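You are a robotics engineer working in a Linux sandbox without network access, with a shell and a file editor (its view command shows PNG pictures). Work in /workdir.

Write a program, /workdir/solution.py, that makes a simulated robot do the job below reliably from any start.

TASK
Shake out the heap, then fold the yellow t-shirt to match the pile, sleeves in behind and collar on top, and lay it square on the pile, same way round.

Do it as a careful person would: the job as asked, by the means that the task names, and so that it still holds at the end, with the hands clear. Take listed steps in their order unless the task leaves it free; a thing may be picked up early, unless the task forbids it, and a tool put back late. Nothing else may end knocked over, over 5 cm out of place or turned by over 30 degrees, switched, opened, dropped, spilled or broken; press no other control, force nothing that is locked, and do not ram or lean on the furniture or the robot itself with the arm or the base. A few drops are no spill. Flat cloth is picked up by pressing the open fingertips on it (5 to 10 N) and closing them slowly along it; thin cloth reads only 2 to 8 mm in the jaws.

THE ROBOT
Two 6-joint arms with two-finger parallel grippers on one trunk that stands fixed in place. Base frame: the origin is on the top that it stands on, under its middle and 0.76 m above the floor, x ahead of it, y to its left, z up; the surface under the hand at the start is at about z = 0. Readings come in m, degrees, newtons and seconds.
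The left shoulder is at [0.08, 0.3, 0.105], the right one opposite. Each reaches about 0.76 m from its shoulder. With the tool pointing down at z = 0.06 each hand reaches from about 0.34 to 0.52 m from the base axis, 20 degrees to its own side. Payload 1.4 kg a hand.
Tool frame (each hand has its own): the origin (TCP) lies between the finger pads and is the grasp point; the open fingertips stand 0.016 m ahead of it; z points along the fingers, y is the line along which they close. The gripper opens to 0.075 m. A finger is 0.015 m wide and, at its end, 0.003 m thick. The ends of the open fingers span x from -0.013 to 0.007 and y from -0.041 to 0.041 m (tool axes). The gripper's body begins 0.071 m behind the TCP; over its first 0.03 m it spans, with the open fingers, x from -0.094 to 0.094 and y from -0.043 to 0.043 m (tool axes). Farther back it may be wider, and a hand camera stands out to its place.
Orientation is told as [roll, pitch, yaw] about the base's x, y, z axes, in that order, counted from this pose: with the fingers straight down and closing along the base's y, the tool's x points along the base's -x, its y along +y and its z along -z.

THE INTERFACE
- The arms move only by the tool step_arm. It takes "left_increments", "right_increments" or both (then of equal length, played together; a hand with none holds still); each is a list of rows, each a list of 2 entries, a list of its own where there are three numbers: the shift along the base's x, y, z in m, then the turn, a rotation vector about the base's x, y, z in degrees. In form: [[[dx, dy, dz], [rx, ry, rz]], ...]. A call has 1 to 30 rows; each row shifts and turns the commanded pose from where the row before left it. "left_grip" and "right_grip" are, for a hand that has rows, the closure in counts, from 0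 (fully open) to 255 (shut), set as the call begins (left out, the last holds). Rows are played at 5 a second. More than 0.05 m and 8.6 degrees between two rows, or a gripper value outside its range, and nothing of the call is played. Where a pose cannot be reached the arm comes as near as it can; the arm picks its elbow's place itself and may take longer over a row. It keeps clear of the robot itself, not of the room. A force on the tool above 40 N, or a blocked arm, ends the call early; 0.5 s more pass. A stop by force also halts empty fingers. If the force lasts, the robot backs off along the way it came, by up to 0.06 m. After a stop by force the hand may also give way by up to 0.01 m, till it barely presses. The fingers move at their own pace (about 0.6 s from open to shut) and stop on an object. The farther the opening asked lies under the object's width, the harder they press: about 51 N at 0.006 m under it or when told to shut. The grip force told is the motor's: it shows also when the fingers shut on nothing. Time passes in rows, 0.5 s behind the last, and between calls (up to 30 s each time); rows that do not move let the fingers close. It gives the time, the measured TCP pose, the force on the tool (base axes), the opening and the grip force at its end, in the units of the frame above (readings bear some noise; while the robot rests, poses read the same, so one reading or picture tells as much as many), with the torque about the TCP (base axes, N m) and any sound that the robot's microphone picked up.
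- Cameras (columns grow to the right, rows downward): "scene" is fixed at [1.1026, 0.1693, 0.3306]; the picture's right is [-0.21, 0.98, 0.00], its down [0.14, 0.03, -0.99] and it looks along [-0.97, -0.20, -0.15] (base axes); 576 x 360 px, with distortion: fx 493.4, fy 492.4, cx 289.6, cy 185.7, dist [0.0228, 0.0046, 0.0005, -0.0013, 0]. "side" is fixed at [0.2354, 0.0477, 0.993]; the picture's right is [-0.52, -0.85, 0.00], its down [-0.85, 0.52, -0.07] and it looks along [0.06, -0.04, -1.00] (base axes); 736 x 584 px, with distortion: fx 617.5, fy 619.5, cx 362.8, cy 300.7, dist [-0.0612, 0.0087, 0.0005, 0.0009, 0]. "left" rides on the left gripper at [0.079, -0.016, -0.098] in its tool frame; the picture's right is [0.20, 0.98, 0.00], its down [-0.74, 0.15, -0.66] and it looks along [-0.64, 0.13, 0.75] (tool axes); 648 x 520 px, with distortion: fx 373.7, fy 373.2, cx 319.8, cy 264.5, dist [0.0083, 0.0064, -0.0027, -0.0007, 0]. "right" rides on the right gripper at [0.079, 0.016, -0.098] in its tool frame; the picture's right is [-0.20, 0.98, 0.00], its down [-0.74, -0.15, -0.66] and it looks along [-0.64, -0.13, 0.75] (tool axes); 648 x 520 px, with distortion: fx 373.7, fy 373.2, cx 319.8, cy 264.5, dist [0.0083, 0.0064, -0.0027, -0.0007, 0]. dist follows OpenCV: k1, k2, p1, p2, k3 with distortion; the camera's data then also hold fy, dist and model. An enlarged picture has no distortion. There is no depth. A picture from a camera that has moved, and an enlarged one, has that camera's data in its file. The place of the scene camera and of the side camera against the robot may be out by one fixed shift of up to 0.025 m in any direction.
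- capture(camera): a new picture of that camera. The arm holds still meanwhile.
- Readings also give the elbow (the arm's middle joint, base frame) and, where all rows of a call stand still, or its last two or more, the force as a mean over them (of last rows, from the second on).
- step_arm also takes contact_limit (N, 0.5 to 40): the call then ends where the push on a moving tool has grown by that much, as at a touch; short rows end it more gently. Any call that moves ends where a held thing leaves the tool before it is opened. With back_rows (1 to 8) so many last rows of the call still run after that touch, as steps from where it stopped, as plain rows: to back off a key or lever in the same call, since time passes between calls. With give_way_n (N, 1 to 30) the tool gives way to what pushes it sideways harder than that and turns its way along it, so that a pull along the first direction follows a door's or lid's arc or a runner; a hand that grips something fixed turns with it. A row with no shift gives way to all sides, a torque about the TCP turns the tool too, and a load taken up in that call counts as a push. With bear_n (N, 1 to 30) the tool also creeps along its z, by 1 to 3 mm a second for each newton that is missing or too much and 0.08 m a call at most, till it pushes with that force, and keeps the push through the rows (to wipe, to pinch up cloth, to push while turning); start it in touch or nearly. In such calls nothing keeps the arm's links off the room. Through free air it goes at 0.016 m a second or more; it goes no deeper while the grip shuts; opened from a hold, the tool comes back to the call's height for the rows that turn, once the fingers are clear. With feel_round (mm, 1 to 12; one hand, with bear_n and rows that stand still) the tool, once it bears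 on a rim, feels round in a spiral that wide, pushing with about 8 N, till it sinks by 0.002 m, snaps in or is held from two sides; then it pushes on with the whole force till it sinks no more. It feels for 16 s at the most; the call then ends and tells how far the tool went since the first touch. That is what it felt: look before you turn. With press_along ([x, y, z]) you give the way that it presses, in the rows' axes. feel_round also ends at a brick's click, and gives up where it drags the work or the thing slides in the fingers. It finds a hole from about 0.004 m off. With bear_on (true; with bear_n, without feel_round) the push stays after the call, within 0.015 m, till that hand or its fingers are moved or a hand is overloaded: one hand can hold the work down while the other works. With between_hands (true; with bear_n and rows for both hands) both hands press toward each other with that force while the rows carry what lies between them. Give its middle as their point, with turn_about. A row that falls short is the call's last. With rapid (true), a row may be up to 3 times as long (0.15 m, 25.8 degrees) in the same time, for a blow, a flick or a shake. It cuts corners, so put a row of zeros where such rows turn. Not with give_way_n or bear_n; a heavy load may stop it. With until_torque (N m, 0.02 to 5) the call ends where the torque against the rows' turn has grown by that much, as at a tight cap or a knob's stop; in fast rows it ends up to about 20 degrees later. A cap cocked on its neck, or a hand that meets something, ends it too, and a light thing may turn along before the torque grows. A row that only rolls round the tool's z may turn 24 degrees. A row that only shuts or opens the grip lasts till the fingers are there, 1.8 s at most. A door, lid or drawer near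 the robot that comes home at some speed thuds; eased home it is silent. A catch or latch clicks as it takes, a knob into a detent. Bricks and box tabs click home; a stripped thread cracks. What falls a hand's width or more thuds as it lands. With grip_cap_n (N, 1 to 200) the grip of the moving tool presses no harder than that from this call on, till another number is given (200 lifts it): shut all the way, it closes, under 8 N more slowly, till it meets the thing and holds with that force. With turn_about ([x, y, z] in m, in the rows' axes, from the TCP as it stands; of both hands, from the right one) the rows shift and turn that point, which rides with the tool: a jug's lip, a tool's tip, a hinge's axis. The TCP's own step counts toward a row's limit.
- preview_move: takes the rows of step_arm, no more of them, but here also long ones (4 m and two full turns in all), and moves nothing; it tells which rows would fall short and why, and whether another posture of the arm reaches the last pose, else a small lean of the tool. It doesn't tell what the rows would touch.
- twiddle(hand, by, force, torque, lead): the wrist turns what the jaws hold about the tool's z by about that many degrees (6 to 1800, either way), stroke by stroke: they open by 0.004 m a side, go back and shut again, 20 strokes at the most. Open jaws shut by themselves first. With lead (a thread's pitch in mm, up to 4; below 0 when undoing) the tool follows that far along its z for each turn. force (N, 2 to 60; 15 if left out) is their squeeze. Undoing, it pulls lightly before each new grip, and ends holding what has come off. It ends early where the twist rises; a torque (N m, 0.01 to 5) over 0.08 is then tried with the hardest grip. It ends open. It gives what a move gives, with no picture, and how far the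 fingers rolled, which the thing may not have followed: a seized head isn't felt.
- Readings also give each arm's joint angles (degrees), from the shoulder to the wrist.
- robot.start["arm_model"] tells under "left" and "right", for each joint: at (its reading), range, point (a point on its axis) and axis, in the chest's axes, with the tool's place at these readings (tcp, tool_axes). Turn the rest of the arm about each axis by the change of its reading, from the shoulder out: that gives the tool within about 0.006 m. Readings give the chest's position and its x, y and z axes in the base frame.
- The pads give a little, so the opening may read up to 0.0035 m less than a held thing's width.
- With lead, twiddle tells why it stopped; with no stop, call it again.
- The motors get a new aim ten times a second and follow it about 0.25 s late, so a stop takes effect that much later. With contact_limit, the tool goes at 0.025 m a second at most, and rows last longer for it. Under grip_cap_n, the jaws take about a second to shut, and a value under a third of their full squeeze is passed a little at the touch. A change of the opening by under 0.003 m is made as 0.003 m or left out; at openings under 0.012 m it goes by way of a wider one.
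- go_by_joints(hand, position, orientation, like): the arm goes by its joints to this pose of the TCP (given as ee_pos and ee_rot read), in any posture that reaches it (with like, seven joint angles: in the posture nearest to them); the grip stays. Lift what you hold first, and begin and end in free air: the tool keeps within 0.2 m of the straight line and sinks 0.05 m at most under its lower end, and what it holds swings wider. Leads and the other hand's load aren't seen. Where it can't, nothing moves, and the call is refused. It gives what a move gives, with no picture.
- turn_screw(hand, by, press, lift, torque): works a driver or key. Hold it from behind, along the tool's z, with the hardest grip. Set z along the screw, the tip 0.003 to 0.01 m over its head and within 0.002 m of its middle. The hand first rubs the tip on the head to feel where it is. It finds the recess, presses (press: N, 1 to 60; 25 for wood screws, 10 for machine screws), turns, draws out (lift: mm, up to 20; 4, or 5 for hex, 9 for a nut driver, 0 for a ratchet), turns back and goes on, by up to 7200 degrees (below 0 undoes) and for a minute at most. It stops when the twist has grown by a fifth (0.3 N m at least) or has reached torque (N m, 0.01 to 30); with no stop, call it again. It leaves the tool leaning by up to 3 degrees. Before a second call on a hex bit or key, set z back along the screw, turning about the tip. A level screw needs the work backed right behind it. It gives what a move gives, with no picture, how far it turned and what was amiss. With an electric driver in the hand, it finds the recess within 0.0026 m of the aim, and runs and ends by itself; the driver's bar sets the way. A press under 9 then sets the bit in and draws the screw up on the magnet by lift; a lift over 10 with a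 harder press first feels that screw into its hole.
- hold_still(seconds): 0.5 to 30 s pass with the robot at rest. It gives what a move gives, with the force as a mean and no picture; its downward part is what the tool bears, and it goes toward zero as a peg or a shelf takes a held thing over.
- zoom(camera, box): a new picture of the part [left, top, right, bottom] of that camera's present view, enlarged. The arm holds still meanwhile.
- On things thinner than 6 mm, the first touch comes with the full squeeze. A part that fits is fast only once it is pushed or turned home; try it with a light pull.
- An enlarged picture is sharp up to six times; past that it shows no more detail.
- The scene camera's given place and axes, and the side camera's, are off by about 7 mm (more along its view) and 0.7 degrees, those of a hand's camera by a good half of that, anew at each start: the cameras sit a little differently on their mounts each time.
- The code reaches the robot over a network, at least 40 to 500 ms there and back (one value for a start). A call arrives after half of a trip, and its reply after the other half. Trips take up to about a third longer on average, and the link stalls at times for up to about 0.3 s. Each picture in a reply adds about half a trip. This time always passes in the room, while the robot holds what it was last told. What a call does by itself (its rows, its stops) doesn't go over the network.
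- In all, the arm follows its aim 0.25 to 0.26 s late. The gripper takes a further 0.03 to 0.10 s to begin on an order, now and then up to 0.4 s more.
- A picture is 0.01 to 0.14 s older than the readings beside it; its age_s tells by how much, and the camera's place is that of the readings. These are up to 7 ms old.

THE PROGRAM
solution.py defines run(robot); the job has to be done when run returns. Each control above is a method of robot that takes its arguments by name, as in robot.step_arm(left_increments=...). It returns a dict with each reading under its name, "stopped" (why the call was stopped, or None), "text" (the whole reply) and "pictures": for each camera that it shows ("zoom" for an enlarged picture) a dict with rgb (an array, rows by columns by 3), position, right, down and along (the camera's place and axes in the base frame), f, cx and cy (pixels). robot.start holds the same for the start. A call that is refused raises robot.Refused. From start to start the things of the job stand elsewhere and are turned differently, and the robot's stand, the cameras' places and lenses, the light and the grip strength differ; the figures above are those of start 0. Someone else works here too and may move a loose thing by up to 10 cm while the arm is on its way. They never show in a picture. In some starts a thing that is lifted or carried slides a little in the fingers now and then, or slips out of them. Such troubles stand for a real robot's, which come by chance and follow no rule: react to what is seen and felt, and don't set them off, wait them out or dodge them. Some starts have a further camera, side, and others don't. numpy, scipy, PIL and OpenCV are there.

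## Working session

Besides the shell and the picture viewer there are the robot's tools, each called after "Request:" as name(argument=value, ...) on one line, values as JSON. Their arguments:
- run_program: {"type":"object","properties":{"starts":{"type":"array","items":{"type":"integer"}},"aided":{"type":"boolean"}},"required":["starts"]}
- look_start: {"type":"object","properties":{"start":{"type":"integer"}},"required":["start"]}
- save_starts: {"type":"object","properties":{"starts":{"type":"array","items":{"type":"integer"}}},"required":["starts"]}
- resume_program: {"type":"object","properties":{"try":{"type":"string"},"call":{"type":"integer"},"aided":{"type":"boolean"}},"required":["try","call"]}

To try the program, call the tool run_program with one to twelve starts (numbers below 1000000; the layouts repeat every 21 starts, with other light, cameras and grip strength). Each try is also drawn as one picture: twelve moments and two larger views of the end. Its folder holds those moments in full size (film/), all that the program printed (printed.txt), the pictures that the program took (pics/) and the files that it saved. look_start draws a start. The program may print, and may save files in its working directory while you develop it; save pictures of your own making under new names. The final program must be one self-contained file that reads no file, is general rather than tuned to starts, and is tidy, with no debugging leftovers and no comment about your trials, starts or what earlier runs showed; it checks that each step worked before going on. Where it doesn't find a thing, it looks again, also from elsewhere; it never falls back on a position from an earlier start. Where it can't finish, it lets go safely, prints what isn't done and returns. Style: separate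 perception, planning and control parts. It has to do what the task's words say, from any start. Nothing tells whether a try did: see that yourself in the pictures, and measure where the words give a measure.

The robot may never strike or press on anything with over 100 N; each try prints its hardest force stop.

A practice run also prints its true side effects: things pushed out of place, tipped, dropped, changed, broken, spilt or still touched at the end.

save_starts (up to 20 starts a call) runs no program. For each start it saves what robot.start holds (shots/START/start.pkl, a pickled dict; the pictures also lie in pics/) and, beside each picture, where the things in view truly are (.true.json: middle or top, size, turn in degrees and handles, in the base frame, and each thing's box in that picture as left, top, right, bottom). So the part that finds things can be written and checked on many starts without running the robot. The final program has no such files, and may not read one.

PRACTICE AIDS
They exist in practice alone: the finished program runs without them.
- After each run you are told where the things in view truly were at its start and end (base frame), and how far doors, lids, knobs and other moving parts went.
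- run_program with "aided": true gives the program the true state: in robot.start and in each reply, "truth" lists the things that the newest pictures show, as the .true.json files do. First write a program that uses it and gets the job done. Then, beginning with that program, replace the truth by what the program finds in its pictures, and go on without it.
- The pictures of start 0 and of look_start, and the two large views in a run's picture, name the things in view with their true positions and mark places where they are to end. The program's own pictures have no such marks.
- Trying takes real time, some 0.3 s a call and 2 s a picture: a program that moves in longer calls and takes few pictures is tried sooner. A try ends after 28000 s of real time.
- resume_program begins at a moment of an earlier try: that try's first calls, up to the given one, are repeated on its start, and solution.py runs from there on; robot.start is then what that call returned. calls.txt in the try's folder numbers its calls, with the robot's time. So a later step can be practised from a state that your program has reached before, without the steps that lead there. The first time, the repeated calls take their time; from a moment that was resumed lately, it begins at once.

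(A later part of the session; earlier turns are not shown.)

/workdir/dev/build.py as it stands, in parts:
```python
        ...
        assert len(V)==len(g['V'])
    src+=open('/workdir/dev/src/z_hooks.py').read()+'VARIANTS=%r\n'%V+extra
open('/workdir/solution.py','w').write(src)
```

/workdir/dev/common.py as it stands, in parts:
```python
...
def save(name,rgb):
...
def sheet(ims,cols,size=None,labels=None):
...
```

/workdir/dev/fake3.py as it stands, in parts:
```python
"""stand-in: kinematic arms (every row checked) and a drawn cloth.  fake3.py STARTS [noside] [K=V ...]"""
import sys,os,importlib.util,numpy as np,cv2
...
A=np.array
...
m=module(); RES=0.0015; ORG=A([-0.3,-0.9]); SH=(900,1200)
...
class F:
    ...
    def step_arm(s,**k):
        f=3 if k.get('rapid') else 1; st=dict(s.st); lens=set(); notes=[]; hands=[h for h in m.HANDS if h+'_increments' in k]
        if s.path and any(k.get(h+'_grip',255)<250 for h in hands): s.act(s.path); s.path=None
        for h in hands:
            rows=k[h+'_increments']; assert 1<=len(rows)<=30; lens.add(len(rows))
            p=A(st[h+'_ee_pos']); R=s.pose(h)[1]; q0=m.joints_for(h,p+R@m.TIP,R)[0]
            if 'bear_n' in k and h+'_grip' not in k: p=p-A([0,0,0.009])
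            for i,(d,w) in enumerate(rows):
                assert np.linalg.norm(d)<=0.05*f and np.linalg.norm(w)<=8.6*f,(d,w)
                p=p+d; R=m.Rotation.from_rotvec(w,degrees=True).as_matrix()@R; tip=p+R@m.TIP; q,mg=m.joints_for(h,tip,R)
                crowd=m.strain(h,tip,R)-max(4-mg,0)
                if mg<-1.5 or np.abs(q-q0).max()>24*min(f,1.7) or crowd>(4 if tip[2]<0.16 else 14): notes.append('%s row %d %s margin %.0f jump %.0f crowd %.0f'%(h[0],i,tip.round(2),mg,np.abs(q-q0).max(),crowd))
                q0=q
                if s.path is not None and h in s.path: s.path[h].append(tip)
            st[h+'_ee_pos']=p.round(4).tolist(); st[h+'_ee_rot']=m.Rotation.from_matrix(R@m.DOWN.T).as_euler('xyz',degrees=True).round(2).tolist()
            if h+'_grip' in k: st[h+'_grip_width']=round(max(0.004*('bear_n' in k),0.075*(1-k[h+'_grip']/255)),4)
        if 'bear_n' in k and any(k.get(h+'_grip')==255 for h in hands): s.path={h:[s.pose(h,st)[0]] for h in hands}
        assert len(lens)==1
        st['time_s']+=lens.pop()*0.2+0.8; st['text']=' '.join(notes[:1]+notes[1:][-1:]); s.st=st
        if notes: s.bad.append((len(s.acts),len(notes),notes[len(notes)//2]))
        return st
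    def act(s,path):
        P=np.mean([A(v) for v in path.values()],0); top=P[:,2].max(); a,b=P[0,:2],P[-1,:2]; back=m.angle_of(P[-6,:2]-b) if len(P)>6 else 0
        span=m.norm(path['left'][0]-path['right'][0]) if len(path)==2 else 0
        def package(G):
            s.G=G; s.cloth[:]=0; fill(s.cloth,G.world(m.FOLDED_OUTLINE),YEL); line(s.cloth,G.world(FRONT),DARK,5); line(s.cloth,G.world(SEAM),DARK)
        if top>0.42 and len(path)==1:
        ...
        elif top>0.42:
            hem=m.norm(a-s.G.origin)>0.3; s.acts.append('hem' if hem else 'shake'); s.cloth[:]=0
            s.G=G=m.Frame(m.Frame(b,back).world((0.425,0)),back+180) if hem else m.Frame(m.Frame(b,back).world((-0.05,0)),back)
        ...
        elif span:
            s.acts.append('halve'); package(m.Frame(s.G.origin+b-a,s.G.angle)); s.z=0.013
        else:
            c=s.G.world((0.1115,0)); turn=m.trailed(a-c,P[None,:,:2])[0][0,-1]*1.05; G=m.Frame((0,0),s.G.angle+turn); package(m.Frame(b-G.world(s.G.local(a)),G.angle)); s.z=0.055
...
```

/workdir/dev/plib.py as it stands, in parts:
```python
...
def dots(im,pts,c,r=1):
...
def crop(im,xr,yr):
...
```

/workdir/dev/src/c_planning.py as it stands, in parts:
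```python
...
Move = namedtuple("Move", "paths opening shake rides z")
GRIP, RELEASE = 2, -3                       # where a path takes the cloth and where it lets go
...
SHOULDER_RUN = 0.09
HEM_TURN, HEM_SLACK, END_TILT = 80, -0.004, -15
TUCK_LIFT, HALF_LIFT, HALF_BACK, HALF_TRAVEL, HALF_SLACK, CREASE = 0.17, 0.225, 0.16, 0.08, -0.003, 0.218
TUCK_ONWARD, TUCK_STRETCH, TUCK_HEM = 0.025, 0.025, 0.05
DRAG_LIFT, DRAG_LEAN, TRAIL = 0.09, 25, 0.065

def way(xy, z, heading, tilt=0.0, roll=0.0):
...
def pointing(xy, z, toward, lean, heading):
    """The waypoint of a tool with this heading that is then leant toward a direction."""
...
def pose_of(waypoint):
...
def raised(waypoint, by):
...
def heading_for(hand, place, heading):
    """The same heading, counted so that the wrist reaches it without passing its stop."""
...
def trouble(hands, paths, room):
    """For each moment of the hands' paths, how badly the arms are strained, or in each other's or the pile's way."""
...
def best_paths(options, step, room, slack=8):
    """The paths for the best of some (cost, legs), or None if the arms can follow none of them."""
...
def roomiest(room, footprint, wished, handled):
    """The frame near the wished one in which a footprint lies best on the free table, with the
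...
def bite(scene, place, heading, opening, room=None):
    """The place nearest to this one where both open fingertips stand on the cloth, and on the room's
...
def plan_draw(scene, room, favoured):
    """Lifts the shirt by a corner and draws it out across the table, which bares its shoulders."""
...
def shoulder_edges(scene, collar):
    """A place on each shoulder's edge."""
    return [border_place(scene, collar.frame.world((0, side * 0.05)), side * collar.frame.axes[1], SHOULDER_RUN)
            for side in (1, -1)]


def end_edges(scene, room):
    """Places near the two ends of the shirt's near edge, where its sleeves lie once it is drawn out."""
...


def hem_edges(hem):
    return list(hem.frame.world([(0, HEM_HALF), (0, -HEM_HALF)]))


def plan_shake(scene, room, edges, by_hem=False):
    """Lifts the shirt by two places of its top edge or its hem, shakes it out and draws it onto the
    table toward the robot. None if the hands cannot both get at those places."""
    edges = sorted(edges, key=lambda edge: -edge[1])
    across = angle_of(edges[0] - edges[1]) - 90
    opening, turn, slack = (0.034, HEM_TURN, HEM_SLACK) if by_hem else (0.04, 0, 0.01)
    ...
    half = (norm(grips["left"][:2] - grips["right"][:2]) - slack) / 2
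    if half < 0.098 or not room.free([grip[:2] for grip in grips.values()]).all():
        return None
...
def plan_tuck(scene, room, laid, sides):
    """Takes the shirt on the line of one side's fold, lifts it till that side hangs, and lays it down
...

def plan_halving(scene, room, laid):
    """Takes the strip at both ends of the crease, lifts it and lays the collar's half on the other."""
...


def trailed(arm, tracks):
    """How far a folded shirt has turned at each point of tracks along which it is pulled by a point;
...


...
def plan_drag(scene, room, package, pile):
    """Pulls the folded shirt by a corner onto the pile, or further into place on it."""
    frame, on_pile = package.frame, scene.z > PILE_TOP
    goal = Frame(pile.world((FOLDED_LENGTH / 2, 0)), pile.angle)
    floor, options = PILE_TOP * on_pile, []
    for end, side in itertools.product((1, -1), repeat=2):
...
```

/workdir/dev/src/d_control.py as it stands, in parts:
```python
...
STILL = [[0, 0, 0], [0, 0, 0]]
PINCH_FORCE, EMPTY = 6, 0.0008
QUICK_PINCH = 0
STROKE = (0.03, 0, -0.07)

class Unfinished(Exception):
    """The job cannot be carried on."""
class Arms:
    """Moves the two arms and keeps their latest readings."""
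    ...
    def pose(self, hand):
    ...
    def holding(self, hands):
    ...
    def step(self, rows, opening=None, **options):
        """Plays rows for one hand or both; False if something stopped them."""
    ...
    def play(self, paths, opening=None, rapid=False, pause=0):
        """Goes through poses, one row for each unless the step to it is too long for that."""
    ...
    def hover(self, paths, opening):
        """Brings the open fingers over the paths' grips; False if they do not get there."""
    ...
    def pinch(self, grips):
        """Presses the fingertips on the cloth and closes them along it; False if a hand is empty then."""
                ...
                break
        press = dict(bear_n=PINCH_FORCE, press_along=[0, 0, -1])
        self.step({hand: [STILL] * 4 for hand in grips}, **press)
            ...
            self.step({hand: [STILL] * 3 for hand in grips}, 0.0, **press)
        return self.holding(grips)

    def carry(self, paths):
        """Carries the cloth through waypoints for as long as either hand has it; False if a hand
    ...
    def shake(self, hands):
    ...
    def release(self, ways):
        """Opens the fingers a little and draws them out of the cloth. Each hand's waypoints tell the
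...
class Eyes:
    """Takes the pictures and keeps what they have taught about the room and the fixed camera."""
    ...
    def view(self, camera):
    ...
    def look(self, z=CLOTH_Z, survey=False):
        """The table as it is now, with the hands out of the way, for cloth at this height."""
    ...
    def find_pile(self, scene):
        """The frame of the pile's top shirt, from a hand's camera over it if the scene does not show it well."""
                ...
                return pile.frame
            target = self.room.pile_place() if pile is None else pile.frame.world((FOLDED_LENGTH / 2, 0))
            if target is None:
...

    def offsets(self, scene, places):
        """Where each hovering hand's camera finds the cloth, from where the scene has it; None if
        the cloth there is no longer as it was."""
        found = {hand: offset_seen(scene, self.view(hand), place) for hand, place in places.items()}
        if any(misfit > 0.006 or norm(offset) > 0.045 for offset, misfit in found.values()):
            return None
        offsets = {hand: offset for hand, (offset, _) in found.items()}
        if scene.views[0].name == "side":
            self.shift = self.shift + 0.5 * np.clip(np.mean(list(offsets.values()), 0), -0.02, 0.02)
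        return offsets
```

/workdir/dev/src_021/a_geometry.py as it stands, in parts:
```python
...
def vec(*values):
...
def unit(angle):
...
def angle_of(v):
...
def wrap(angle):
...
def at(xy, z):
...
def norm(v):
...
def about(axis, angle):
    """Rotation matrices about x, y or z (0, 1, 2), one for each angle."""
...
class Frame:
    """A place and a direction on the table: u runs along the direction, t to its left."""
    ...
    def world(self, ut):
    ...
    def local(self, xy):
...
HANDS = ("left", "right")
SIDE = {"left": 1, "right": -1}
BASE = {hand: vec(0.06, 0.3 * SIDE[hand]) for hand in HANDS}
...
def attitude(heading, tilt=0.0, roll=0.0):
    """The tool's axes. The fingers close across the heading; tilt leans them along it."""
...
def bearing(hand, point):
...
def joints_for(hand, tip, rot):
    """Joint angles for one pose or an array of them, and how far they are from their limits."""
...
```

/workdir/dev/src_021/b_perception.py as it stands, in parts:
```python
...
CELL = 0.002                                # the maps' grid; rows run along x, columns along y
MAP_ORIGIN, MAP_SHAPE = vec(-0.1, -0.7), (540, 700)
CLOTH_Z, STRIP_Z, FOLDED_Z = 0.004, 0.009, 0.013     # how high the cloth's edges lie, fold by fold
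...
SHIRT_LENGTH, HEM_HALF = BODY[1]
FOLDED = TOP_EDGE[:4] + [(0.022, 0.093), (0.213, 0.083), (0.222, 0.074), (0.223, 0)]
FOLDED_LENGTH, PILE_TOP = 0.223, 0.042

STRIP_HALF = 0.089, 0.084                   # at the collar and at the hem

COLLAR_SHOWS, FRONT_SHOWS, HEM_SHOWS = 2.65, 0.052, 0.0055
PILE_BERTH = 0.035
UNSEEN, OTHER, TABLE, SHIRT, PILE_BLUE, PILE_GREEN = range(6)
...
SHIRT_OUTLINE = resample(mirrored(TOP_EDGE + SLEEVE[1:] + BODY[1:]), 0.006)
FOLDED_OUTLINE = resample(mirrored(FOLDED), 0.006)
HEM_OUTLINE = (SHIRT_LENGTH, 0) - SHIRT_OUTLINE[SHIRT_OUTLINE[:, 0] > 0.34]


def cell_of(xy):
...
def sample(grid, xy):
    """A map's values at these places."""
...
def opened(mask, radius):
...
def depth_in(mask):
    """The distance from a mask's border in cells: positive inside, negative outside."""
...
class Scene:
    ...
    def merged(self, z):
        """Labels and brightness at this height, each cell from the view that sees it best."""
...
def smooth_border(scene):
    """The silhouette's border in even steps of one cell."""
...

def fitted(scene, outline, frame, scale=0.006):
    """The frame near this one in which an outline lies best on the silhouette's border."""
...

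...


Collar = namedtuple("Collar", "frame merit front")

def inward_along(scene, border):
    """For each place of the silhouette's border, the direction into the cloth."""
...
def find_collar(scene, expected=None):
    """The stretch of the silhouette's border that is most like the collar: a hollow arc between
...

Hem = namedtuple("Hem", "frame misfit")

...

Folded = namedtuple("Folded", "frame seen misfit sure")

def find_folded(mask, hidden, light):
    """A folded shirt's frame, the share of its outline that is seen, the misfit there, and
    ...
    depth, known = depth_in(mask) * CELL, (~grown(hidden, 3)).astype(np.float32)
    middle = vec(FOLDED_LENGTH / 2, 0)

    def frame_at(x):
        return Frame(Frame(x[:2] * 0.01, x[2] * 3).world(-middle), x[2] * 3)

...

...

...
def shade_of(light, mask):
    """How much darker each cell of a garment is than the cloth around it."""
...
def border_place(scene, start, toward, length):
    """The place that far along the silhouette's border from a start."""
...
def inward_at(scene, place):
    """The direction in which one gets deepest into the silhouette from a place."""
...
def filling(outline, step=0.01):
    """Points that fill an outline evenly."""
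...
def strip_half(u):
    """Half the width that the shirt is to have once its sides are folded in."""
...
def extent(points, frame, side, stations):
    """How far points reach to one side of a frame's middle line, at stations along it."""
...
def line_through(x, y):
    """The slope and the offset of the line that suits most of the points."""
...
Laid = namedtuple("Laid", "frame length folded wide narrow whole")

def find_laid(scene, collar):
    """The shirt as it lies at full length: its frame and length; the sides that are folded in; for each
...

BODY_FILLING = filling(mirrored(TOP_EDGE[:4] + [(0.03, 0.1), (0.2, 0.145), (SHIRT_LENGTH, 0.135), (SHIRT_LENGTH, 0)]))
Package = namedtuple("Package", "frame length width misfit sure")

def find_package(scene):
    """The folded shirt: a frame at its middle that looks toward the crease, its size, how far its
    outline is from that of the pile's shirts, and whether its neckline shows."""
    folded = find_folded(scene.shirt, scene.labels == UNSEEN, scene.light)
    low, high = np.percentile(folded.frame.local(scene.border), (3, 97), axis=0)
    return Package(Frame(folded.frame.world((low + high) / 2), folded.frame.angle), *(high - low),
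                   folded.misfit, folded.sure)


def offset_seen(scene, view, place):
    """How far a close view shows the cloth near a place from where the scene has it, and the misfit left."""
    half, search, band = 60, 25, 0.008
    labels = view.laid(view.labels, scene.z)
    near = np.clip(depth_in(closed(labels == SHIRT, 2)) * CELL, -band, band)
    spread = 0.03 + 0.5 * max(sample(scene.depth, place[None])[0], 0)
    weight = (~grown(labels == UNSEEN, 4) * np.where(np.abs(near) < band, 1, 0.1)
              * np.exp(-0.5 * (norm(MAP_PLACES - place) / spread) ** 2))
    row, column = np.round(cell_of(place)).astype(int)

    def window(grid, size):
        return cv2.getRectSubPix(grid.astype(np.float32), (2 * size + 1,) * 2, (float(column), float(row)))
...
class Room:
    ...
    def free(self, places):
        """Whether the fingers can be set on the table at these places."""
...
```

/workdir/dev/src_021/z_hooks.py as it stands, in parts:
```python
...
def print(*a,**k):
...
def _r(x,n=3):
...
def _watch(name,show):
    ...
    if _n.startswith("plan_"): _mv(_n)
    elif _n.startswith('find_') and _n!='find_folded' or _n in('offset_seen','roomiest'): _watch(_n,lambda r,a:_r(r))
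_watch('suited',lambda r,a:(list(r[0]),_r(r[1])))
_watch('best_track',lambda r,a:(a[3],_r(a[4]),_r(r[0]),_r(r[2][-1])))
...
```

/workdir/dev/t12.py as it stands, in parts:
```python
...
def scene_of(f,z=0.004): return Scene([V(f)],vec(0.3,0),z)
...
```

View /workdir/dev/out/m.png

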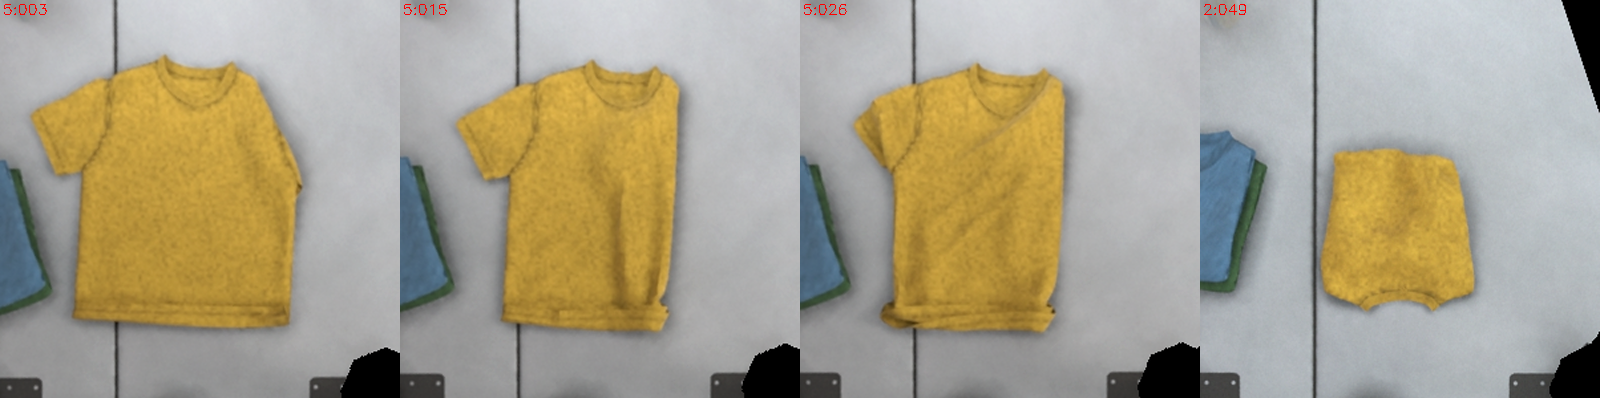

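```bash
cd /workdir/dev; cp -r src src_022; python3 - <<'EOF'
import re
p='src/b_perception.py'; s=open(p).read()
def cut(s,a,b,new):
    i=s.index(a); j=s.index(b,i); return s[:i]+new+s[j:]
s=s.replace("HEM_OUTLINE = (SHIRT_LENGTH, 0) - SHIRT_OUTLINE[SHIRT_OUTLINE[:, 0] > 0.34]\n","")
s=s.replace("COLLAR_SHOWS, FRONT_SHOWS, HEM_SHOWS = 2.65, 0.052, 0.0055","COLLAR_SHOWS, FRONT_SHOWS, HEM_SHOWS = 2.65, 0.052, 1.4")
s=s.replace("STRIP_HALF = 0.089, 0.084 ","STRIP_HALF = 0.085, 0.083 ")
s=cut(s,"def fitted(","Collar = namedtuple","")
s=cut(s,'Hem = namedtuple','Folded = namedtuple','''# A straight stretch of the border. merit: how like the hem it is; ends: left and right, looking into the cloth.
Edge = namedtuple("Edge", "merit ends")


def find_edges(scene, collar):
    """The border's straight stretches of about the hem's length, the one most like the hem first."""
    border, shade = smooth_border(scene), shade_of(scene.light, scene.shirt)
    inward = inward_along(scene, border)
    polygon = cv2.approxPolyDP(border.astype(np.float32), 0.006, True)[:, 0]
    edges = []
    for first, last in itertools.permutations([norm(border - p).argmin() for p in polygon], 2):
        index = (first + np.arange((last - first) % len(border) + 1)) % len(border)
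        ends = border[[first, last]]
        length, chord = norm(ends[1] - ends[0]), Frame(ends[0], angle_of(ends[1] - ends[0]))
        crooked = np.abs(chord.local(border[index])[:, 1]).max()
        if not 0.2 < length < 0.36 or crooked > 0.03 or len(index) * CELL > 1.2 * length:
            continue
        sense = 1 if inward[index].sum(0) @ chord.axes[1] > 0 else -1
        into = sense * chord.axes[1]
        beyond = border[[first - 18, (last + 18) % len(border)]] - ends
        turns = np.degrees(np.arctan2(beyond @ into, (beyond @ chord.axes[0]) * (-1, 1)))
        stitch = max(np.median(sample(shade, border[index[5:-5]] + d * into)) for d in np.arange(0.009, 0.014, 0.0015))
        merit = (np.clip(turns / 80, -1, 1).sum() - abs(length - 0.29) / 0.2 - crooked / 0.04
                 + 0.5 * np.clip(stitch / 0.02, 0, 1))
        if collar.merit > COLLAR_SHOWS:
            merit += np.clip((collar.frame.local(ends.mean(0))[0] - 0.27) / 0.08, -2, 0.5)
        edges.append(Edge(merit, ends[::sense]))
    return sorted(edges, key=lambda edge: -edge.merit)


''')
s=cut(s,'def find_laid(','BODY_FILLING =','''def lying_length(scene, frame):
    u, t = frame.local(scene.points).T
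    return min(u[np.abs(t - lane) < 0.012].max(initial=0) for lane in (-0.05, 0, 0.05))


def find_laid(scene, collar):
    """The shirt as it lies at full length: its frame and length; the sides that are folded in; for each
    side the most by which it is wider and narrower than its fold would be; and the share of the body
    that is there. None if it lies too short for that."""
    frame = Frame(collar.frame.origin, angle_of(scene.centre - collar.frame.origin))
    for _ in range(4):
        flank = np.arange(0.22, max(lying_length(scene, frame) - 0.045, 0.3), 0.005)
        slope = np.mean([side * line_through(flank, extent(scene.points, frame, side, flank))[0] for side in (1, -1)])
        frame = Frame(frame.origin, frame.angle + math.degrees(np.clip(slope, -0.2, 0.2)))
    if lying_length(scene, frame) < 0.36:
        return None
    folded = [side for side in (1, -1) if np.median(extent(scene.points, frame, side, flank)) < 0.122]
    for _ in range(2):
        stations = np.arange(0.04, max(lying_length(scene, frame), 0.36) - 0.045, 0.01)
        edges = {side: extent(scene.points, frame, side, stations) for side in (1, -1)}
        if folded:
            slope, aside = np.mean([side * line_through(stations, edges[side] - strip_half(stations))
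                                    for side in folded], 0)
            aside += (len(folded) == 1) * np.clip(frame.local(collar.frame.origin)[1] - aside, -0.005, 0.005)
        else:
            slope, aside = np.median(((edges[1] - edges[-1]) / 2 / stations)[stations > 0.25]), 0
        frame = Frame(frame.world((0, aside)), frame.angle + math.degrees(slope))
    length = lying_length(scene, frame)
    excess = {side: extent(scene.points, frame, side, stations) - strip_half(stations) for side in edges}
    u, t = BODY_FILLING.T
    body = BODY_FILLING[(u < length) & np.all([side * t < 0.07 for side in folded] + [u > 0], 0)]
    return Laid(frame, length, folded, {side: over.max() for side, over in excess.items()},
                {side: -over.min() for side, over in excess.items()},
                np.mean(sample(scene.depth, frame.world(body)) > -0.004))


''')
s=cut(s,'def find_package(','def offset_seen','''def find_package(scene):
    """The folded shirt: its frame, set about its middle as that of the pile is, its size, how far its
    outline is from that of the pile's shirts, and whether its neckline shows."""
    folded = find_folded(scene.shirt, scene.labels == UNSEEN, scene.light)
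    low, high = np.percentile(folded.frame.local(scene.border), (2, 98), axis=0)
    frame = Frame(folded.frame.world((low + high) / 2 - FOLDED_MIDDLE), folded.frame.angle)
    return Package(frame, *(high - low), folded.misfit, folded.sure)


def pile_stands(scene, frame):
    """Whether what shows of the pile's top, and of the table round it, still suits this frame."""
    labels = scene.merged(PILE_TOP - 0.004)[0]
    top = np.zeros(MAP_SHAPE, np.uint8)
    cv2.fillPoly(top, [np.round(cell_of(frame.world(FOLDED_OUTLINE))[:, ::-1]).astype(np.int32)], 1)
    depth = depth_in(top > 0) * CELL
    amiss = (labels == PILE_BLUE) & (depth < -0.012) | (labels == TABLE) & (depth > 0.008)
    return opened(amiss, 1).sum() * CELL ** 2 < 0.0005


''')
s=s.replace("FOLDED_LENGTH, PILE_TOP = 0.223, 0.042","FOLDED_LENGTH, PILE_TOP = 0.223, 0.042\nFOLDED_MIDDLE = vec(FOLDED_LENGTH / 2, 0)")
s=s.replace("    middle = vec(FOLDED_LENGTH / 2, 0)\n","").replace("x[2] * 3).world(-middle)","x[2] * 3).world(-FOLDED_MIDDLE)")
s=s.replace('''def offset_seen(scene, view, place):''','''def offset_seen(scene, view, place, sag):''').replace("    labels = view.laid(view.labels, scene.z)\n    near","    labels = view.laid(view.labels, scene.z + sag)\n    near")
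open(p,'w').write(s)

p='src/c_planning.py'; s=open(p).read()
s=cut(s,"HEM_TURN, HEM_SLACK","DRAG_LIFT",'''HEM_TURN, HEM_SLACK, END_TILT = 80, -0.004, -15
TUCK_LIFT, TUCK_ONWARD, TUCK_STRETCH, TUCK_HEM = 0.17, 0.025, 0.025, 0.05
CREASE, CREASE_FLOP, CREASE_STRETCH, HANG, LAY_LEAN = 0.224, 0.012, 0.012, 0.228, 25
''')
s=cut(s,"def hem_edges(","def plan_shake","")
s=s.replace('''    table toward the robot. None if the hands cannot both get at those places."""
    edges = sorted(edges, key=lambda edge: -edge[1])
''','''    table toward the robot. The places are the left hand's and the right one's; None if they cannot
    get at them."""
''')
s=s.replace('''    if half < 0.098 or not''','''    if half < 0.098 or abs(wrap(across)) > 125 or not''')
s=cut(s,"def plan_halving(","def trailed",'''def reaching(hand, place, z, heading, lean):
    """The waypoint of a tool with this heading that leans as wished (a vector on the table, in
    degrees), and besides away from the arm's foot by as much as the arm needs to get there."""
    leans = lean + np.arange(0, 130, 4)[:, None] * unit(bearing(hand, place))
    toward, amount = np.degrees(np.arctan2(leans[:, 1], leans[:, 0])), np.minimum(norm(leans), 84)
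    q = joints_for(hand, at(place, z), about(2, toward) @ about(1, -amount) @ attitude(heading - toward))[0]
    best = (np.minimum(q[:, 2], 42) + np.minimum(q[:, 3] + 80, 0) - 0.01 * np.arange(len(leans))).argmax()
    return pointing(place, z, toward[best], amount[best], heading)


def plan_lay(scene, room, frame, goal, floor, halving):
    """Takes the shirt at both ends of its crease, lifts it till it hangs and lays it down, collar first,
    so that its frame comes to the goal. Halving, it is still a strip, and the crease is made thereby.
    floor is the height of what it is laid on."""
    crease, short = (FOLDED_LENGTH + CREASE) / 2 if halving else FOLDED_LENGTH - 0.028, CREASE_FLOP * halving
    source, target = Frame(frame.world((crease, 0)), frame.angle), Frame(goal.world((crease - short, 0)), goal.angle)
    ground, twist = PILE_TOP * (scene.z > PILE_TOP), wrap(goal.angle - frame.angle)
    places = {side: bite(scene, source.world((0, side * extent(scene.points, source, side, [0])[0])),
                         source.angle + 90, 0.04) for side in (1, -1)}
    if not ground and not room.free(list(places.values())).all():
        return None
    hang = HANG - 0.03 * (not halving)

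    def leg(hand, side, outward, run):
        """One hand's waypoints; outward: its camera is over the cloth; run: the length of the descent."""
        held = source.local(places[side]) + (0, side * CREASE_STRETCH / 2)
        heading = heading_for(hand, places[side], source.angle + side * (90 if outward else -90))
        grip = reaching(hand, places[side], ground + 0.003, heading, -30 * side * source.axes[1]) * (1, 1, 1, 0, 1, 0)
        grip[3] = heading
        start, end = source.world((-0.13, 0)), target.world((-hang - run, 0))
        shares = np.linspace(0, 1, 2 + int(abs(twist) / 30))
        stations = [(start + s * (end - start), s * twist, max(ground, floor) + hang - 0.03 * (s == 0), 0) for s in shares]
        stations += [(target.world((-u, 0)), twist, floor + z, lean) for u, z, lean in (
            (hang + run - 0.07, hang - 0.04, 10), (0.02, 0.05, LAY_LEAN), (0, 0.022, LAY_LEAN))]
        waypoints = [grip, raised(grip, 0.025)]
        for middle, turn, z, lean in stations:
            now = Frame(middle, source.angle + turn)
            waypoints.append(reaching(hand, now.world(held), z, heading + turn, vec(-lean, -30 * side) @ now.axes))
        return np.array(waypoints)

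    options = []
    for side, run in itertools.product((1, -1), (0.035, 0.01, -0.015)):
        choices = [[leg(hand, side * SIDE[hand], outward, run) for outward in (False, True)] for hand in HANDS]
        for legs in itertools.product(*choices):
            rough = np.sqrt(trouble(HANDS, np.array(legs), room)).mean()
            options.append((rough - 60 * run, -60 * run, dict(zip(HANDS, legs))))
    options = [option[1:] for option in sorted(options, key=lambda option: option[0])[:3] if option[0] < 40]
    paths = best_paths(options, 0.03, room, 8 if halving else 20)
    return paths and Move(paths, 0.04, False, True, floor + FOLDED_Z)


def halfway(room, pile):
    """A frame on the table, turned about as the pile is, in which either hand gets at either end of the crease."""
    angle = math.copysign(90, wrap(pile.angle))
    footprint = filling([(-0.04, -0.1), (FOLDED_LENGTH, -0.1), (FOLDED_LENGTH, 0.1), (-0.04, 0.1)], 0.02)
    handled = [(hand, FOLDED_LENGTH - 0.01, side * 0.08) for hand in HANDS for side in (1, -1)]
    return roomiest(room, footprint, Frame(Frame((0.33, 0), angle).world((0.05 - FOLDED_LENGTH, 0)), angle), handled)


''')
s=s.replace("    frame, on_pile = package.frame, scene.z > PILE_TOP\n    goal = Frame(pile.world((FOLDED_LENGTH / 2, 0)), pile.angle)\n","    on_pile = scene.z > PILE_TOP\n    frame, goal = (Frame(f.world(FOLDED_MIDDLE), f.angle) for f in (package.frame, pile))\n")
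s=s.replace("    return [border_place(scene, collar.frame.world((0, side * 0.05)), side * collar.frame.axes[1], SHOULDER_RUN)\n            for side in (1, -1)]","    return np.array([border_place(scene, collar.frame.world((0, side * 0.05)), side * collar.frame.axes[1], SHOULDER_RUN)\n                     for side in (1, -1)])")
s=s.replace('"""A place on each shoulder\'s edge."""','"""A place on each shoulder\'s edge: left and right, looking into the cloth."""')
open(p,'w').write(s)

p='src/d_control.py'; s=open(p).read()
s=s.replace("PINCH_FORCE, EMPTY = 6, 0.0008\nQUICK_PINCH = 0\n","PINCH_FORCE, PINCH_DEPTH, EMPTY = 6, 0.008, 0.0008\n")
s=cut(s,"        press = dict(bear_n","        return self.holding(grips)",'''        self.step({hand: [STILL] * 4 for hand in grips}, bear_n=PINCH_FORCE, press_along=[0, 0, -1])
        self.step({hand: [[[0, 0, -PINCH_DEPTH], [0, 0, 0]]] + [STILL] * 3 for hand in grips}, 0.0)
''')
s=s.replace("pile.frame.world((FOLDED_LENGTH / 2, 0))","pile.frame.world(FOLDED_MIDDLE)")
i=s.index("    def offsets(")
s=s[:i]+'''    def offsets(self, scene, places):
        """Where each hovering hand's camera finds the cloth, from where the scene has it. A hand is left
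        out if the cloth there does not look as it did."""
        offsets = {}
        for hand, place in places.items():
            sag = np.interp(norm(place - BASE[hand]), (0.4, 0.6), (0.002, 0.009))
            offset, misfit = offset_seen(scene, self.view(hand), place, sag)
            if misfit < 0.007 and norm(offset) < 0.048:
                offsets[hand] = offset
        if len(offsets) == len(places) and scene.views[0].name == "side":
            self.shift = self.shift + 0.4 * np.clip(np.mean(list(offsets.values()), 0), -0.02, 0.02)
        return offsets
'''
open(p,'w').write(s)
EOF
cat > src/e_job.py <<'EOF'


# ======================================================================================
# The job
# ======================================================================================

SPREAD_TRIES, FOLD_TRIES, LAY_TRIES = 10, 1, 3


def facing(places, turned_over):
    """Two places of an edge, left and right as one looks into the cloth, in the order for the left hand
    and the right one: so that the shirt is turned over or not, or as they are nearest if that is None."""
    if turned_over is None:
        turned_over = places[0][1] < places[1][1]
    return places[::-1] if turned_over else places


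class Job:
    def __init__(self, robot):
        self.arms = Arms(robot)
        self.eyes = Eyes(robot, self.arms)
        self.room = self.eyes.room
        self.scene = None
        self.looked_again = False

    def perform(self, move):
        """Carries out a move and looks at what came of it; False if the cloth was not taken."""
        taken = self.handle(move)
        if taken:
            ends = np.mean([path[RELEASE, :2] for path in move.paths.values()], 0)
            self.eyes.shirt_place = (self.eyes.shirt_place + ends) / 2
        self.scene = self.eyes.look(move.z if taken else self.scene.z)
        return taken

    def handle(self, move):
        arms, hands = self.arms, list(move.paths)
        if not arms.hover(move.paths, move.opening):
            return False
        seen = self.eyes.offsets(self.scene, {hand: path[GRIP, :2] for hand, path in move.paths.items()})
        self.looked_again = len(seen) < len(hands) and not self.looked_again
        if self.looked_again:
            return False
        offsets = {hand: seen.get(hand, np.zeros(2)) for hand in hands}
        grips = {hand: path[GRIP] + way(offsets[hand], 0, 0) for hand, path in move.paths.items()}
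        if not arms.pinch(grips):
            missed = {hand: grips[hand] + way(0.008 * inward_at(self.scene, move.paths[hand][GRIP, :2]), 0, 0)
                      for hand in hands if not arms.holding([hand])}
            arms.play({hand: [pose_of(raised(grip, 0.03))] for hand, grip in missed.items()}, move.opening, pause=2)
            arms.pinch(missed)
        if not arms.holding(hands):
            arms.release({hand: path[GRIP::-1] for hand, path in move.paths.items()})
            return False
        paths = {}
        for hand, path in move.paths.items():
            sag = np.clip(arms.pose(hand).tip[2] - grips[hand][2] - 0.006, -0.005, 0.01)
            paths[hand] = path[GRIP + 1:RELEASE + 1] + move.rides * way(offsets[hand], sag, 0)
        if move.shake:
            top = paths[hands[0]][:, 2].argmax() + 1
            if arms.carry({hand: path[:top] for hand, path in paths.items()}):
                arms.shake(hands)
            paths = {hand: path[top:] for hand, path in paths.items()}
        arms.carry(paths)
        arms.release({hand: path[RELEASE:] for hand, path in move.paths.items()})
        return True

    def spreading_moves(self, collar, history):
        """The moves that may get the shirt flatter, most promising first, each with its name."""
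        scene, room = self.scene, self.room
        collar_shows = collar.merit > COLLAR_SHOWS
        back_up = collar.front < FRONT_SHOWS if collar_shows else None
        edges = find_edges(scene, collar) if history and scene.area > 0.075 else []
        if history[-1:] == ["draw"]:
            yield "ends", plan_shake(scene, room, end_edges(scene, room))
        if edges and edges[0].merit > HEM_SHOWS and history[-3:] != ["hem"] * 3:
            yield "hem", plan_shake(scene, room, facing(edges[0].ends, back_up), by_hem=True)
            if back_up:
                for flank in flank_edges(scene, collar):
                    yield "flank", plan_shake(scene, room, facing(flank, None), by_hem=True)
        if history and collar_shows and "shoulders" not in history[-2:]:
            yield "shoulders", plan_shake(scene, room, facing(shoulder_edges(scene, collar), None))
        if "edge" not in history[-2:]:
            for edge in edges[:2]:
                yield "edge", plan_shake(scene, room, facing(edge.ends, None), by_hem=True)
        yield "draw", plan_draw(scene, room, vec(-4, 5 if history[-1] == "draw" else -5) if history else vec(0, 0))

    def shake_out(self):
        """Gets the shirt flat on the table, front up."""
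        history = []
        for _ in range(SPREAD_TRIES):
            collar = find_collar(self.scene)
            if history and collar.merit > COLLAR_SHOWS and collar.front > FRONT_SHOWS:
                laid = find_laid(self.scene, collar)
                if laid and laid.whole > 0.94 and laid.length > 0.375:
                    return laid
            name, move = next(((name, move) for name, move in self.spreading_moves(collar, history) if move), (None, None))
            if move is None:
                break
            if self.perform(move):
                history.append(name)
        raise Unfinished("the t-shirt would not lie flat")

    def tuck_sides(self, laid):
        """Folds both sides behind the body. Gives the strip as it then lies, or None if that goes wrong."""
        for _ in range(5):
            sides = [side for side in (1, -1) if laid.wide[side] > 0.025]
            if not sides:
                return laid
            plan = plan_tuck(self.scene, self.room, laid, sides)
            if plan is None:
                return None
            self.perform(plan[0])
            collar = find_collar(self.scene, plan[1])
            laid = find_laid(self.scene, collar) if collar.merit > COLLAR_SHOWS else None
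            if laid is None:
                return None
        return None

    def halve(self, laid):
        """Folds the strip in half, onto the pile if the hands can do that, else on the table."""
        for _ in range(3):
            pile = self.eyes.find_pile(self.scene)
            frame = Frame(laid.frame.world(((CREASE - FOLDED_LENGTH) / 2, 0)), laid.frame.angle)
            goals = (pile, PILE_TOP), (halfway(self.room, pile), 0), (Frame(frame.world((0.05, 0)), frame.angle), 0)
            move = next(filter(None, (plan_lay(self.scene, self.room, frame, *goal, True) for goal in goals)), None)
            if move is None:
                return None
            shift = self.eyes.shift
            if self.perform(move):
                return Frame(pile.origin + self.eyes.shift - shift, pile.angle)
            laid = find_laid(self.scene, find_collar(self.scene, laid.frame.origin))
            if laid is None:
                return None
        return None

    def stack(self, pile):
        """Gets the folded shirt square on the pile."""
        aim = pile
        for tries_left in range(LAY_TRIES, -1, -1):
            on_pile = self.scene.z > PILE_TOP
            if not pile_stands(self.scene, pile):
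                aim = pile = self.eyes.find_pile(self.scene)
            package = find_package(self.scene)
            if on_pile and off_square(package.frame, pile) < 0.018:
                return True
            move = tries_left and (plan_lay(self.scene, self.room, package.frame, aim, PILE_TOP, False)
                                   or plan_drag(self.scene, self.room, package, pile))
            if not move:
                return False
            shift = self.eyes.shift
            self.perform(move)
            aim = pile = Frame(pile.origin + self.eyes.shift - shift, pile.angle)

    def do(self):
        self.scene = self.eyes.look(survey=True)
        for _ in range(FOLD_TRIES):
            strip = self.tuck_sides(self.shake_out())
            pile = strip and self.halve(strip)
            if pile and self.stack(pile):
                return
        raise Unfinished("the t-shirt does not lie neatly on the pile")


def run(robot):
    job = Job(robot)
    try:
        job.do()
    except Unfinished as reason:
        print("Not done:", reason)
EOF
python3 - <<'EOF'
p='/workdir/dev/src/c_planning.py'; s=open(p).read()
s=s.replace('''def end_edges(''','''def flank_edges(scene, collar):
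    """For each side of a shirt that lies at full length, its shoulder's end and its hem's corner."""
    border = collar.frame.local(scene.border)
    return [scene.border[[norm(border - (0.05, side * 0.16)).argmin(), (border @ (1, side)).argmax()]] for side in (1, -1)]


def end_edges(''')
open(p,'w').write(s)
p='/workdir/dev/src/b_perception.py'; s=open(p).read()
s=s.replace('''def pile_stands(''','''def off_square(frame, pile):
    """The most by which an edge of a folded shirt with this frame lies off that of the pile."""
    corners = np.array([(u, t) for u in (0.02, FOLDED_LENGTH) for t in (-0.085, 0.085)])
    return np.abs(pile.local(frame.world(corners)) - corners).max()


def pile_stands(''')
open(p,'w').write(s)
EOF
cat > t14.py <<'EOF'
from t12 import *
ims=[]
for f in sys.argv[1:]:
    r,s,n=f.split(':'); sc=scene_of(f'../runs/{r}_start{s}/map_{int(n):03d}.png'); c=find_collar(sc); l=find_laid(sc,c); im=sc.views[0].rgb.copy()
    if l:
        u=np.arange(0,l.length,0.01)
        for sd in (1,-1): dots(im,l.frame.world(np.c_[u,sd*strip_half(u)]),(255,0,0) if sd in l.folded else (0,0,255))
        print(f,'%.2f %.3f'%(c.merit,c.front),round(l.frame.angle,1),round(l.length,3),l.folded,np.round(list(l.wide.values()),3),np.round(list(l.narrow.values()),3),round(l.whole,3))
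    ims.append(cv2.resize(crop(im,(0.06,0.66),(-0.34,0.26)),(200,200),interpolation=cv2.INTER_AREA))
save('m.png',sheet(ims,8))
EOF
python3 t14.py 022:5:3 022:5:15 022:5:26 021:5:59 021:5:71 021:2:74 021:2:85 021:6:45 021:6:56 021:7:59 021:7:84 021:7:95 021:10:111 021:17:59 021:19:55 021:19:66
```

```text
022:5:3 3.32 0.063 176.2 0.394 [] [0.081 0.157] [-0.011 -0.075] 0.999
022:5:15 3.21 0.059 177.0 0.391 [1] [0.001 0.157] [ 0.008 -0.074] 1.0
022:5:26 3.26 0.046 178.0 0.389 [1] [-0.003  0.145] [ 0.016 -0.077] 1.0
021:5:59 3.25 0.045 169.6 0.385 [1] [0.028 0.148] [ 0.024 -0.038] 0.972
021:2:74 3.20 0.073 -183.1 0.4 [] [0.159 0.089] [-0.058 -0.057] 1.0
021:2:85 1.68 0.025 -9.5 0.388 [-1] [0.094 0.03 ] [-0.043  0.024] 0.981
021:6:45 3.26 0.080 178.0 0.407 [] [0.088 0.127] [-0.062 -0.059] 0.998
021:7:59 3.34 0.084 163.2 0.39 [] [0.086 0.1  ] [-0.012 -0.057] 0.999
021:7:84 3.07 0.072 159.7 0.392 [-1] [0.098 0.003] [-0.045  0.003] 1.0
021:7:95 2.68 0.058 154.4 0.392 [-1] [0.083 0.007] [-0.03   0.013] 0.939
021:10:111 3.34 0.075 162.1 0.386 [1] [0.03  0.107] [-0.    -0.033] 0.965
021:17:59 3.06 0.065 174.1 0.394 [1] [0.01  0.124] [-0.001 -0.022] 1.0
021:19:55 3.35 0.064 85.8 0.418 [1] [0.005 0.145] [ 0.015 -0.054] 0.999
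```

View /workdir/dev/out/m.png

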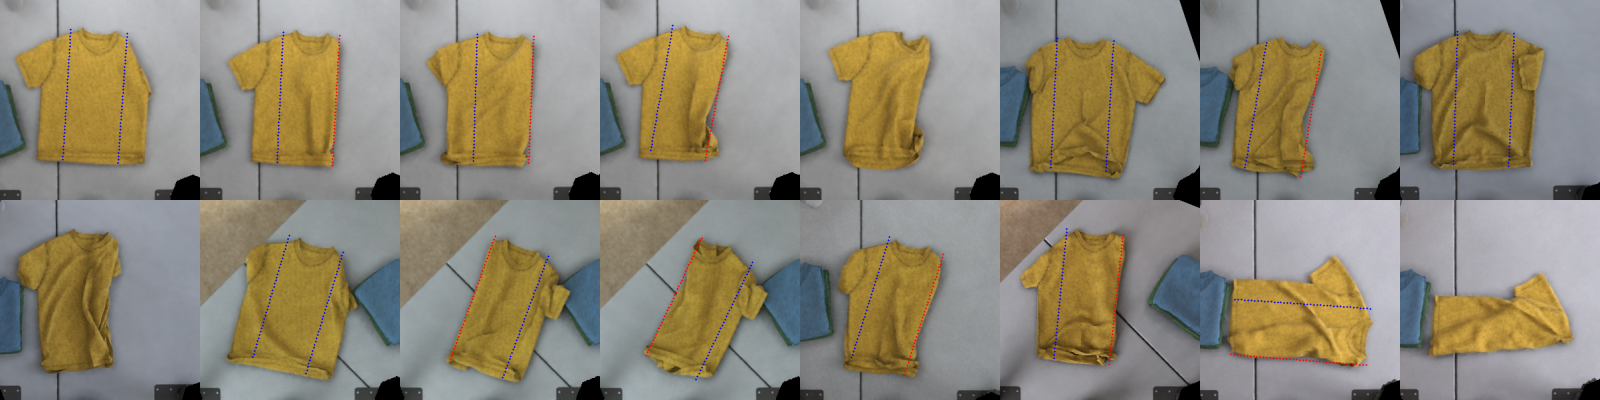

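```bash
cd /workdir/dev; python3 - <<'EOF'
s=open('fake3.py').read()
s=s.replace("st=dict(s.st); lens=set();","was=getattr(s,'bore',False); s.bore='bear_n' in k; st=dict(s.st); lens=set();")
s=s.replace("p=p-A([0,0,0.009])","p=p-A([0,0,0.001])")
s=s.replace("max(0.004*('bear_n' in k),","max(0.004*was,").replace("if 'bear_n' in k and any(k.get","if was and any(k.get")
s=s.replace("""            s.acts.append('halve'); package(m.Frame(s.G.origin+b-a,s.G.angle)); s.z=0.013
""","""            d0,d1=[path['left'][i]-path['right'][i] for i in (0,-1)]; turn=m.wrap(m.angle_of(d1)-m.angle_of(d0)); halved=s.z>0.01
            G=m.Frame((0,0),s.G.angle+turn); package(m.Frame(b-G.world(s.G.local(a)-(0 if halved else 0.012,0)),G.angle)); s.z=0.055 if P[-1,2]>0.045 else 0.013
            s.acts.append(('carry' if halved else 'halve')+str(((s.pf.local(s.G.world((0.1115,0)))-(0.1115,0)).round(3).tolist(),round(m.wrap(s.G.angle-s.pf.angle))) if s.z>0.04 else (s.G.origin.round(2).tolist(),round(m.wrap(s.G.angle)))))
""")
s=s.replace("hem=m.norm(a-s.G.origin)>0.3;","hem=m.norm(a-s.G.origin)>0.3 and s.acts[-1]!='draw';")
open('fake3.py','w').write(s)
s=open('src/z_hooks.py').read()
s=s.replace("('offset_seen','roomiest')","('offset_seen','roomiest','pile_stands','off_square')").replace("and _n!='find_folded'","and _n not in('find_folded','find_edges')")
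s=s.replace("_watch('suited'","_watch('find_edges',lambda r,a:_r(r[:2]))\n_watch('suited'")
open('src/z_hooks.py','w').write(s)
EOF
python3 build.py; (timeout 560 python3 fake3.py 2,4,5,6,9,10,15,19,8,14 > out/a.txt 2>&1 &  timeout 560 python3 fake3.py 0,1,3,7,11,12,13,16,17,18,20 > out/b.txt 2>&1; wait); cat out/a.txt out/b.txt
```

```text
2 t=126 draw shake ([0.17, -0.02], 3) hem ([0.61, 0.0], -180) tuck tuck halve([-0.008, 0.0], 0) []
       (0, 1, 'r row 24 [0.3  0.16 0.47] margin 31 jump 27 crowd 0')
4 t=129 draw shake ([0.14, 0.0], 0) hem ([0.61, 0.0], -180) tuck tuck halve([-0.005, -0.003], -1) []
5 t=127 draw shake ([0.17, -0.04], 6) hem ([0.61, 0.0], -180) tuck tuck halve([-0.006, -0.003], -1) []
       (8, 2, 'l row 5 [0.19 0.35 0.13] margin 3 jump 5 crowd 4')
6 t=126 draw shake ([0.18, -0.02], 0) hem ([0.61, 0.0], -180) tuck tuck halve([-0.005, 0.0], 0) []
9 t=130 draw shake ([0.17, -0.01], 3) hem ([0.61, 0.0], -180) tuck tuck halve([-0.013, 0.006], -2) []
10 t=126 draw shake ([0.17, -0.01], 3) hem ([0.61, 0.0], -180) tuck tuck halve([-0.005, -0.001], -1) []
15 t=126 draw shake ([0.17, -0.02], 3) hem ([0.59, -0.04], 174) tuck tuck halve([-0.006, 0.001], 0) []
       (0, 1, 'r row 24 [0.32 0.14 0.47] margin 30 jump 26 crowd 0')
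19 t=127 draw shake ([0.18, -0.03], 3) hem ([0.59, -0.04], 174) tuck tuck halve([-0.005, 0.001], 0) []
       (0, 1, 'r row 24 [0.32 0.15 0.47] margin 30 jump 26 crowd 0')
8 t=151 draw shake ([0.17, 0.0], 0) hem ([0.61, 0.0], -180) tuck tuck halve([0.34, -0.19], 93) drag([0.19, 0.06], -75, [0.105, 0.12], -61) ['Not done: the t-shirt does not lie neatly on the pile']
       (0, 1, 'r row 26 [0.32 0.2  0.47] margin 32 jump 28 crowd 0')
14 t=147 draw shake ([0.17, 0.0], 0) hem ([0.59, -0.04], 174) tuck tuck halve([0.34, -0.19], 92) drag([0.19, 0.06], -71, [0.083, 0.127], -57) ['Not done: the t-shirt does not lie neatly on the pile']
       (0, 1, 'r row 27 [0.32 0.2  0.47] margin 35 jump 27 crowd 0')
       (8, 1, 'l row 26 [ 0.61 -0.02  0.09] margin 6 jump 24 crowd 0')
0 t=149 draw shake ([0.14, 0.07], -27) hem ([0.56, -0.09], 165) tuck tuck halve([0.34, -0.18], 92) carry([-0.004, -0.004], 1) []
       (1, 1, 'l row 9 [0.57 0.05 0.25] margin 5 jump 26 crowd 0')
       (5, 1, 'r row 8 [ 0.53 -0.05  0.14] margin 34 jump 28 crowd 0')
1 t=195 draw shake ([0.11, 0.07], -27) shake ([0.14, 0.08], -30) hem ([0.54, -0.15], 159) tuck tuck halve([0.35, -0.18], 93) carry([-0.001, -0.004], -1) []
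3 t=149 draw shake ([0.13, 0.09], -27) hem ([0.56, -0.09], 165) tuck tuck halve([0.34, -0.19], 92) carry([-0.004, -0.005], 1) []
       (0, 1, 'r row 28 [0.3  0.19 0.47] margin 31 jump 27 crowd 0')
       (5, 1, 'r row 8 [ 0.53 -0.05  0.14] margin 34 jump 27 crowd 0')
7 t=154 draw shake ([0.14, 0.07], -24) hem ([0.56, -0.09], 165) tuck tuck halve([0.34, -0.17], 92) carry([-0.001, -0.01], 1) []
       (5, 1, 'r row 8 [ 0.53 -0.05  0.14] margin 32 jump 27 crowd 0')
11 t=175 draw shake ([0.21, 0.05], -30) shake ([0.13, 0.09], -24) hem ([0.56, -0.08], 165) tuck tuck halve([0.34, -0.12], 92) carry([-0.005, -0.002], 0) []
       (5, 1, 'l row 3 [0.27 0.23 0.15] margin 17 jump 14 crowd 4')
12 t=154 draw shake ([0.11, 0.07], -27) hem ([0.54, -0.15], 159) tuck tuck halve([0.34, -0.19], 93) drag([0.05, -0.06], -18, [-0.002, -0.003], -2) []
       (0, 1, 'r row 27 [0.23 0.22 0.47] margin 32 jump 27 crowd 0')
       (5, 1, 'r row 8 [ 0.51 -0.1   0.14] margin 28 jump 28 crowd 0')
13 t=151 draw shake ([0.14, 0.07], -30) hem ([0.54, -0.13], 162) tuck tuck halve([0.34, -0.18], 91) carry([-0.005, -0.003], 1) []
       (0, 1, 'r row 29 [0.22 0.23 0.47] margin 32 jump 28 crowd 0')
       (5, 1, 'r row 8 [ 0.51 -0.08  0.14] margin 29 jump 27 crowd 0')
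16 t=146 draw shake ([0.14, -0.1], 21) hem ([0.59, -0.04], 174) tuck tuck halve([0.34, -0.15], 95) carry([-0.003, -0.001], 0) []
17 t=148 draw shake ([0.15, 0.08], -24) hem ([0.58, -0.07], 168) tuck tuck halve([0.34, -0.17], 92) carry([-0.006, -0.002], 1) []
       (1, 1, 'l row 8 [0.55 0.11 0.25] margin 5 jump 26 crowd 0')
       (5, 1, 'r row 8 [ 0.54 -0.03  0.14] margin 33 jump 26 crowd 0')
18 t=147 draw shake ([0.15, -0.1], 18) hem ([0.59, -0.04], 174) tuck tuck halve([0.34, -0.17], 92) carry([-0.004, -0.004], 1) []
20 t=179 draw shake ([0.21, 0.02], -27) shake ([0.14, 0.1], -24) hem ([0.56, -0.07], 168) tuck tuck halve([0.34, -0.11], 95) carry([-0.006, -0.004], 1) []
       (1, 4, 'l row 4 [0.61 0.02 0.43] margin -2 jump 10 crowd 0')
       (8, 1, 'r row 8 [ 0.52 -0.    0.14] margin 38 jump 29 crowd 0')
```

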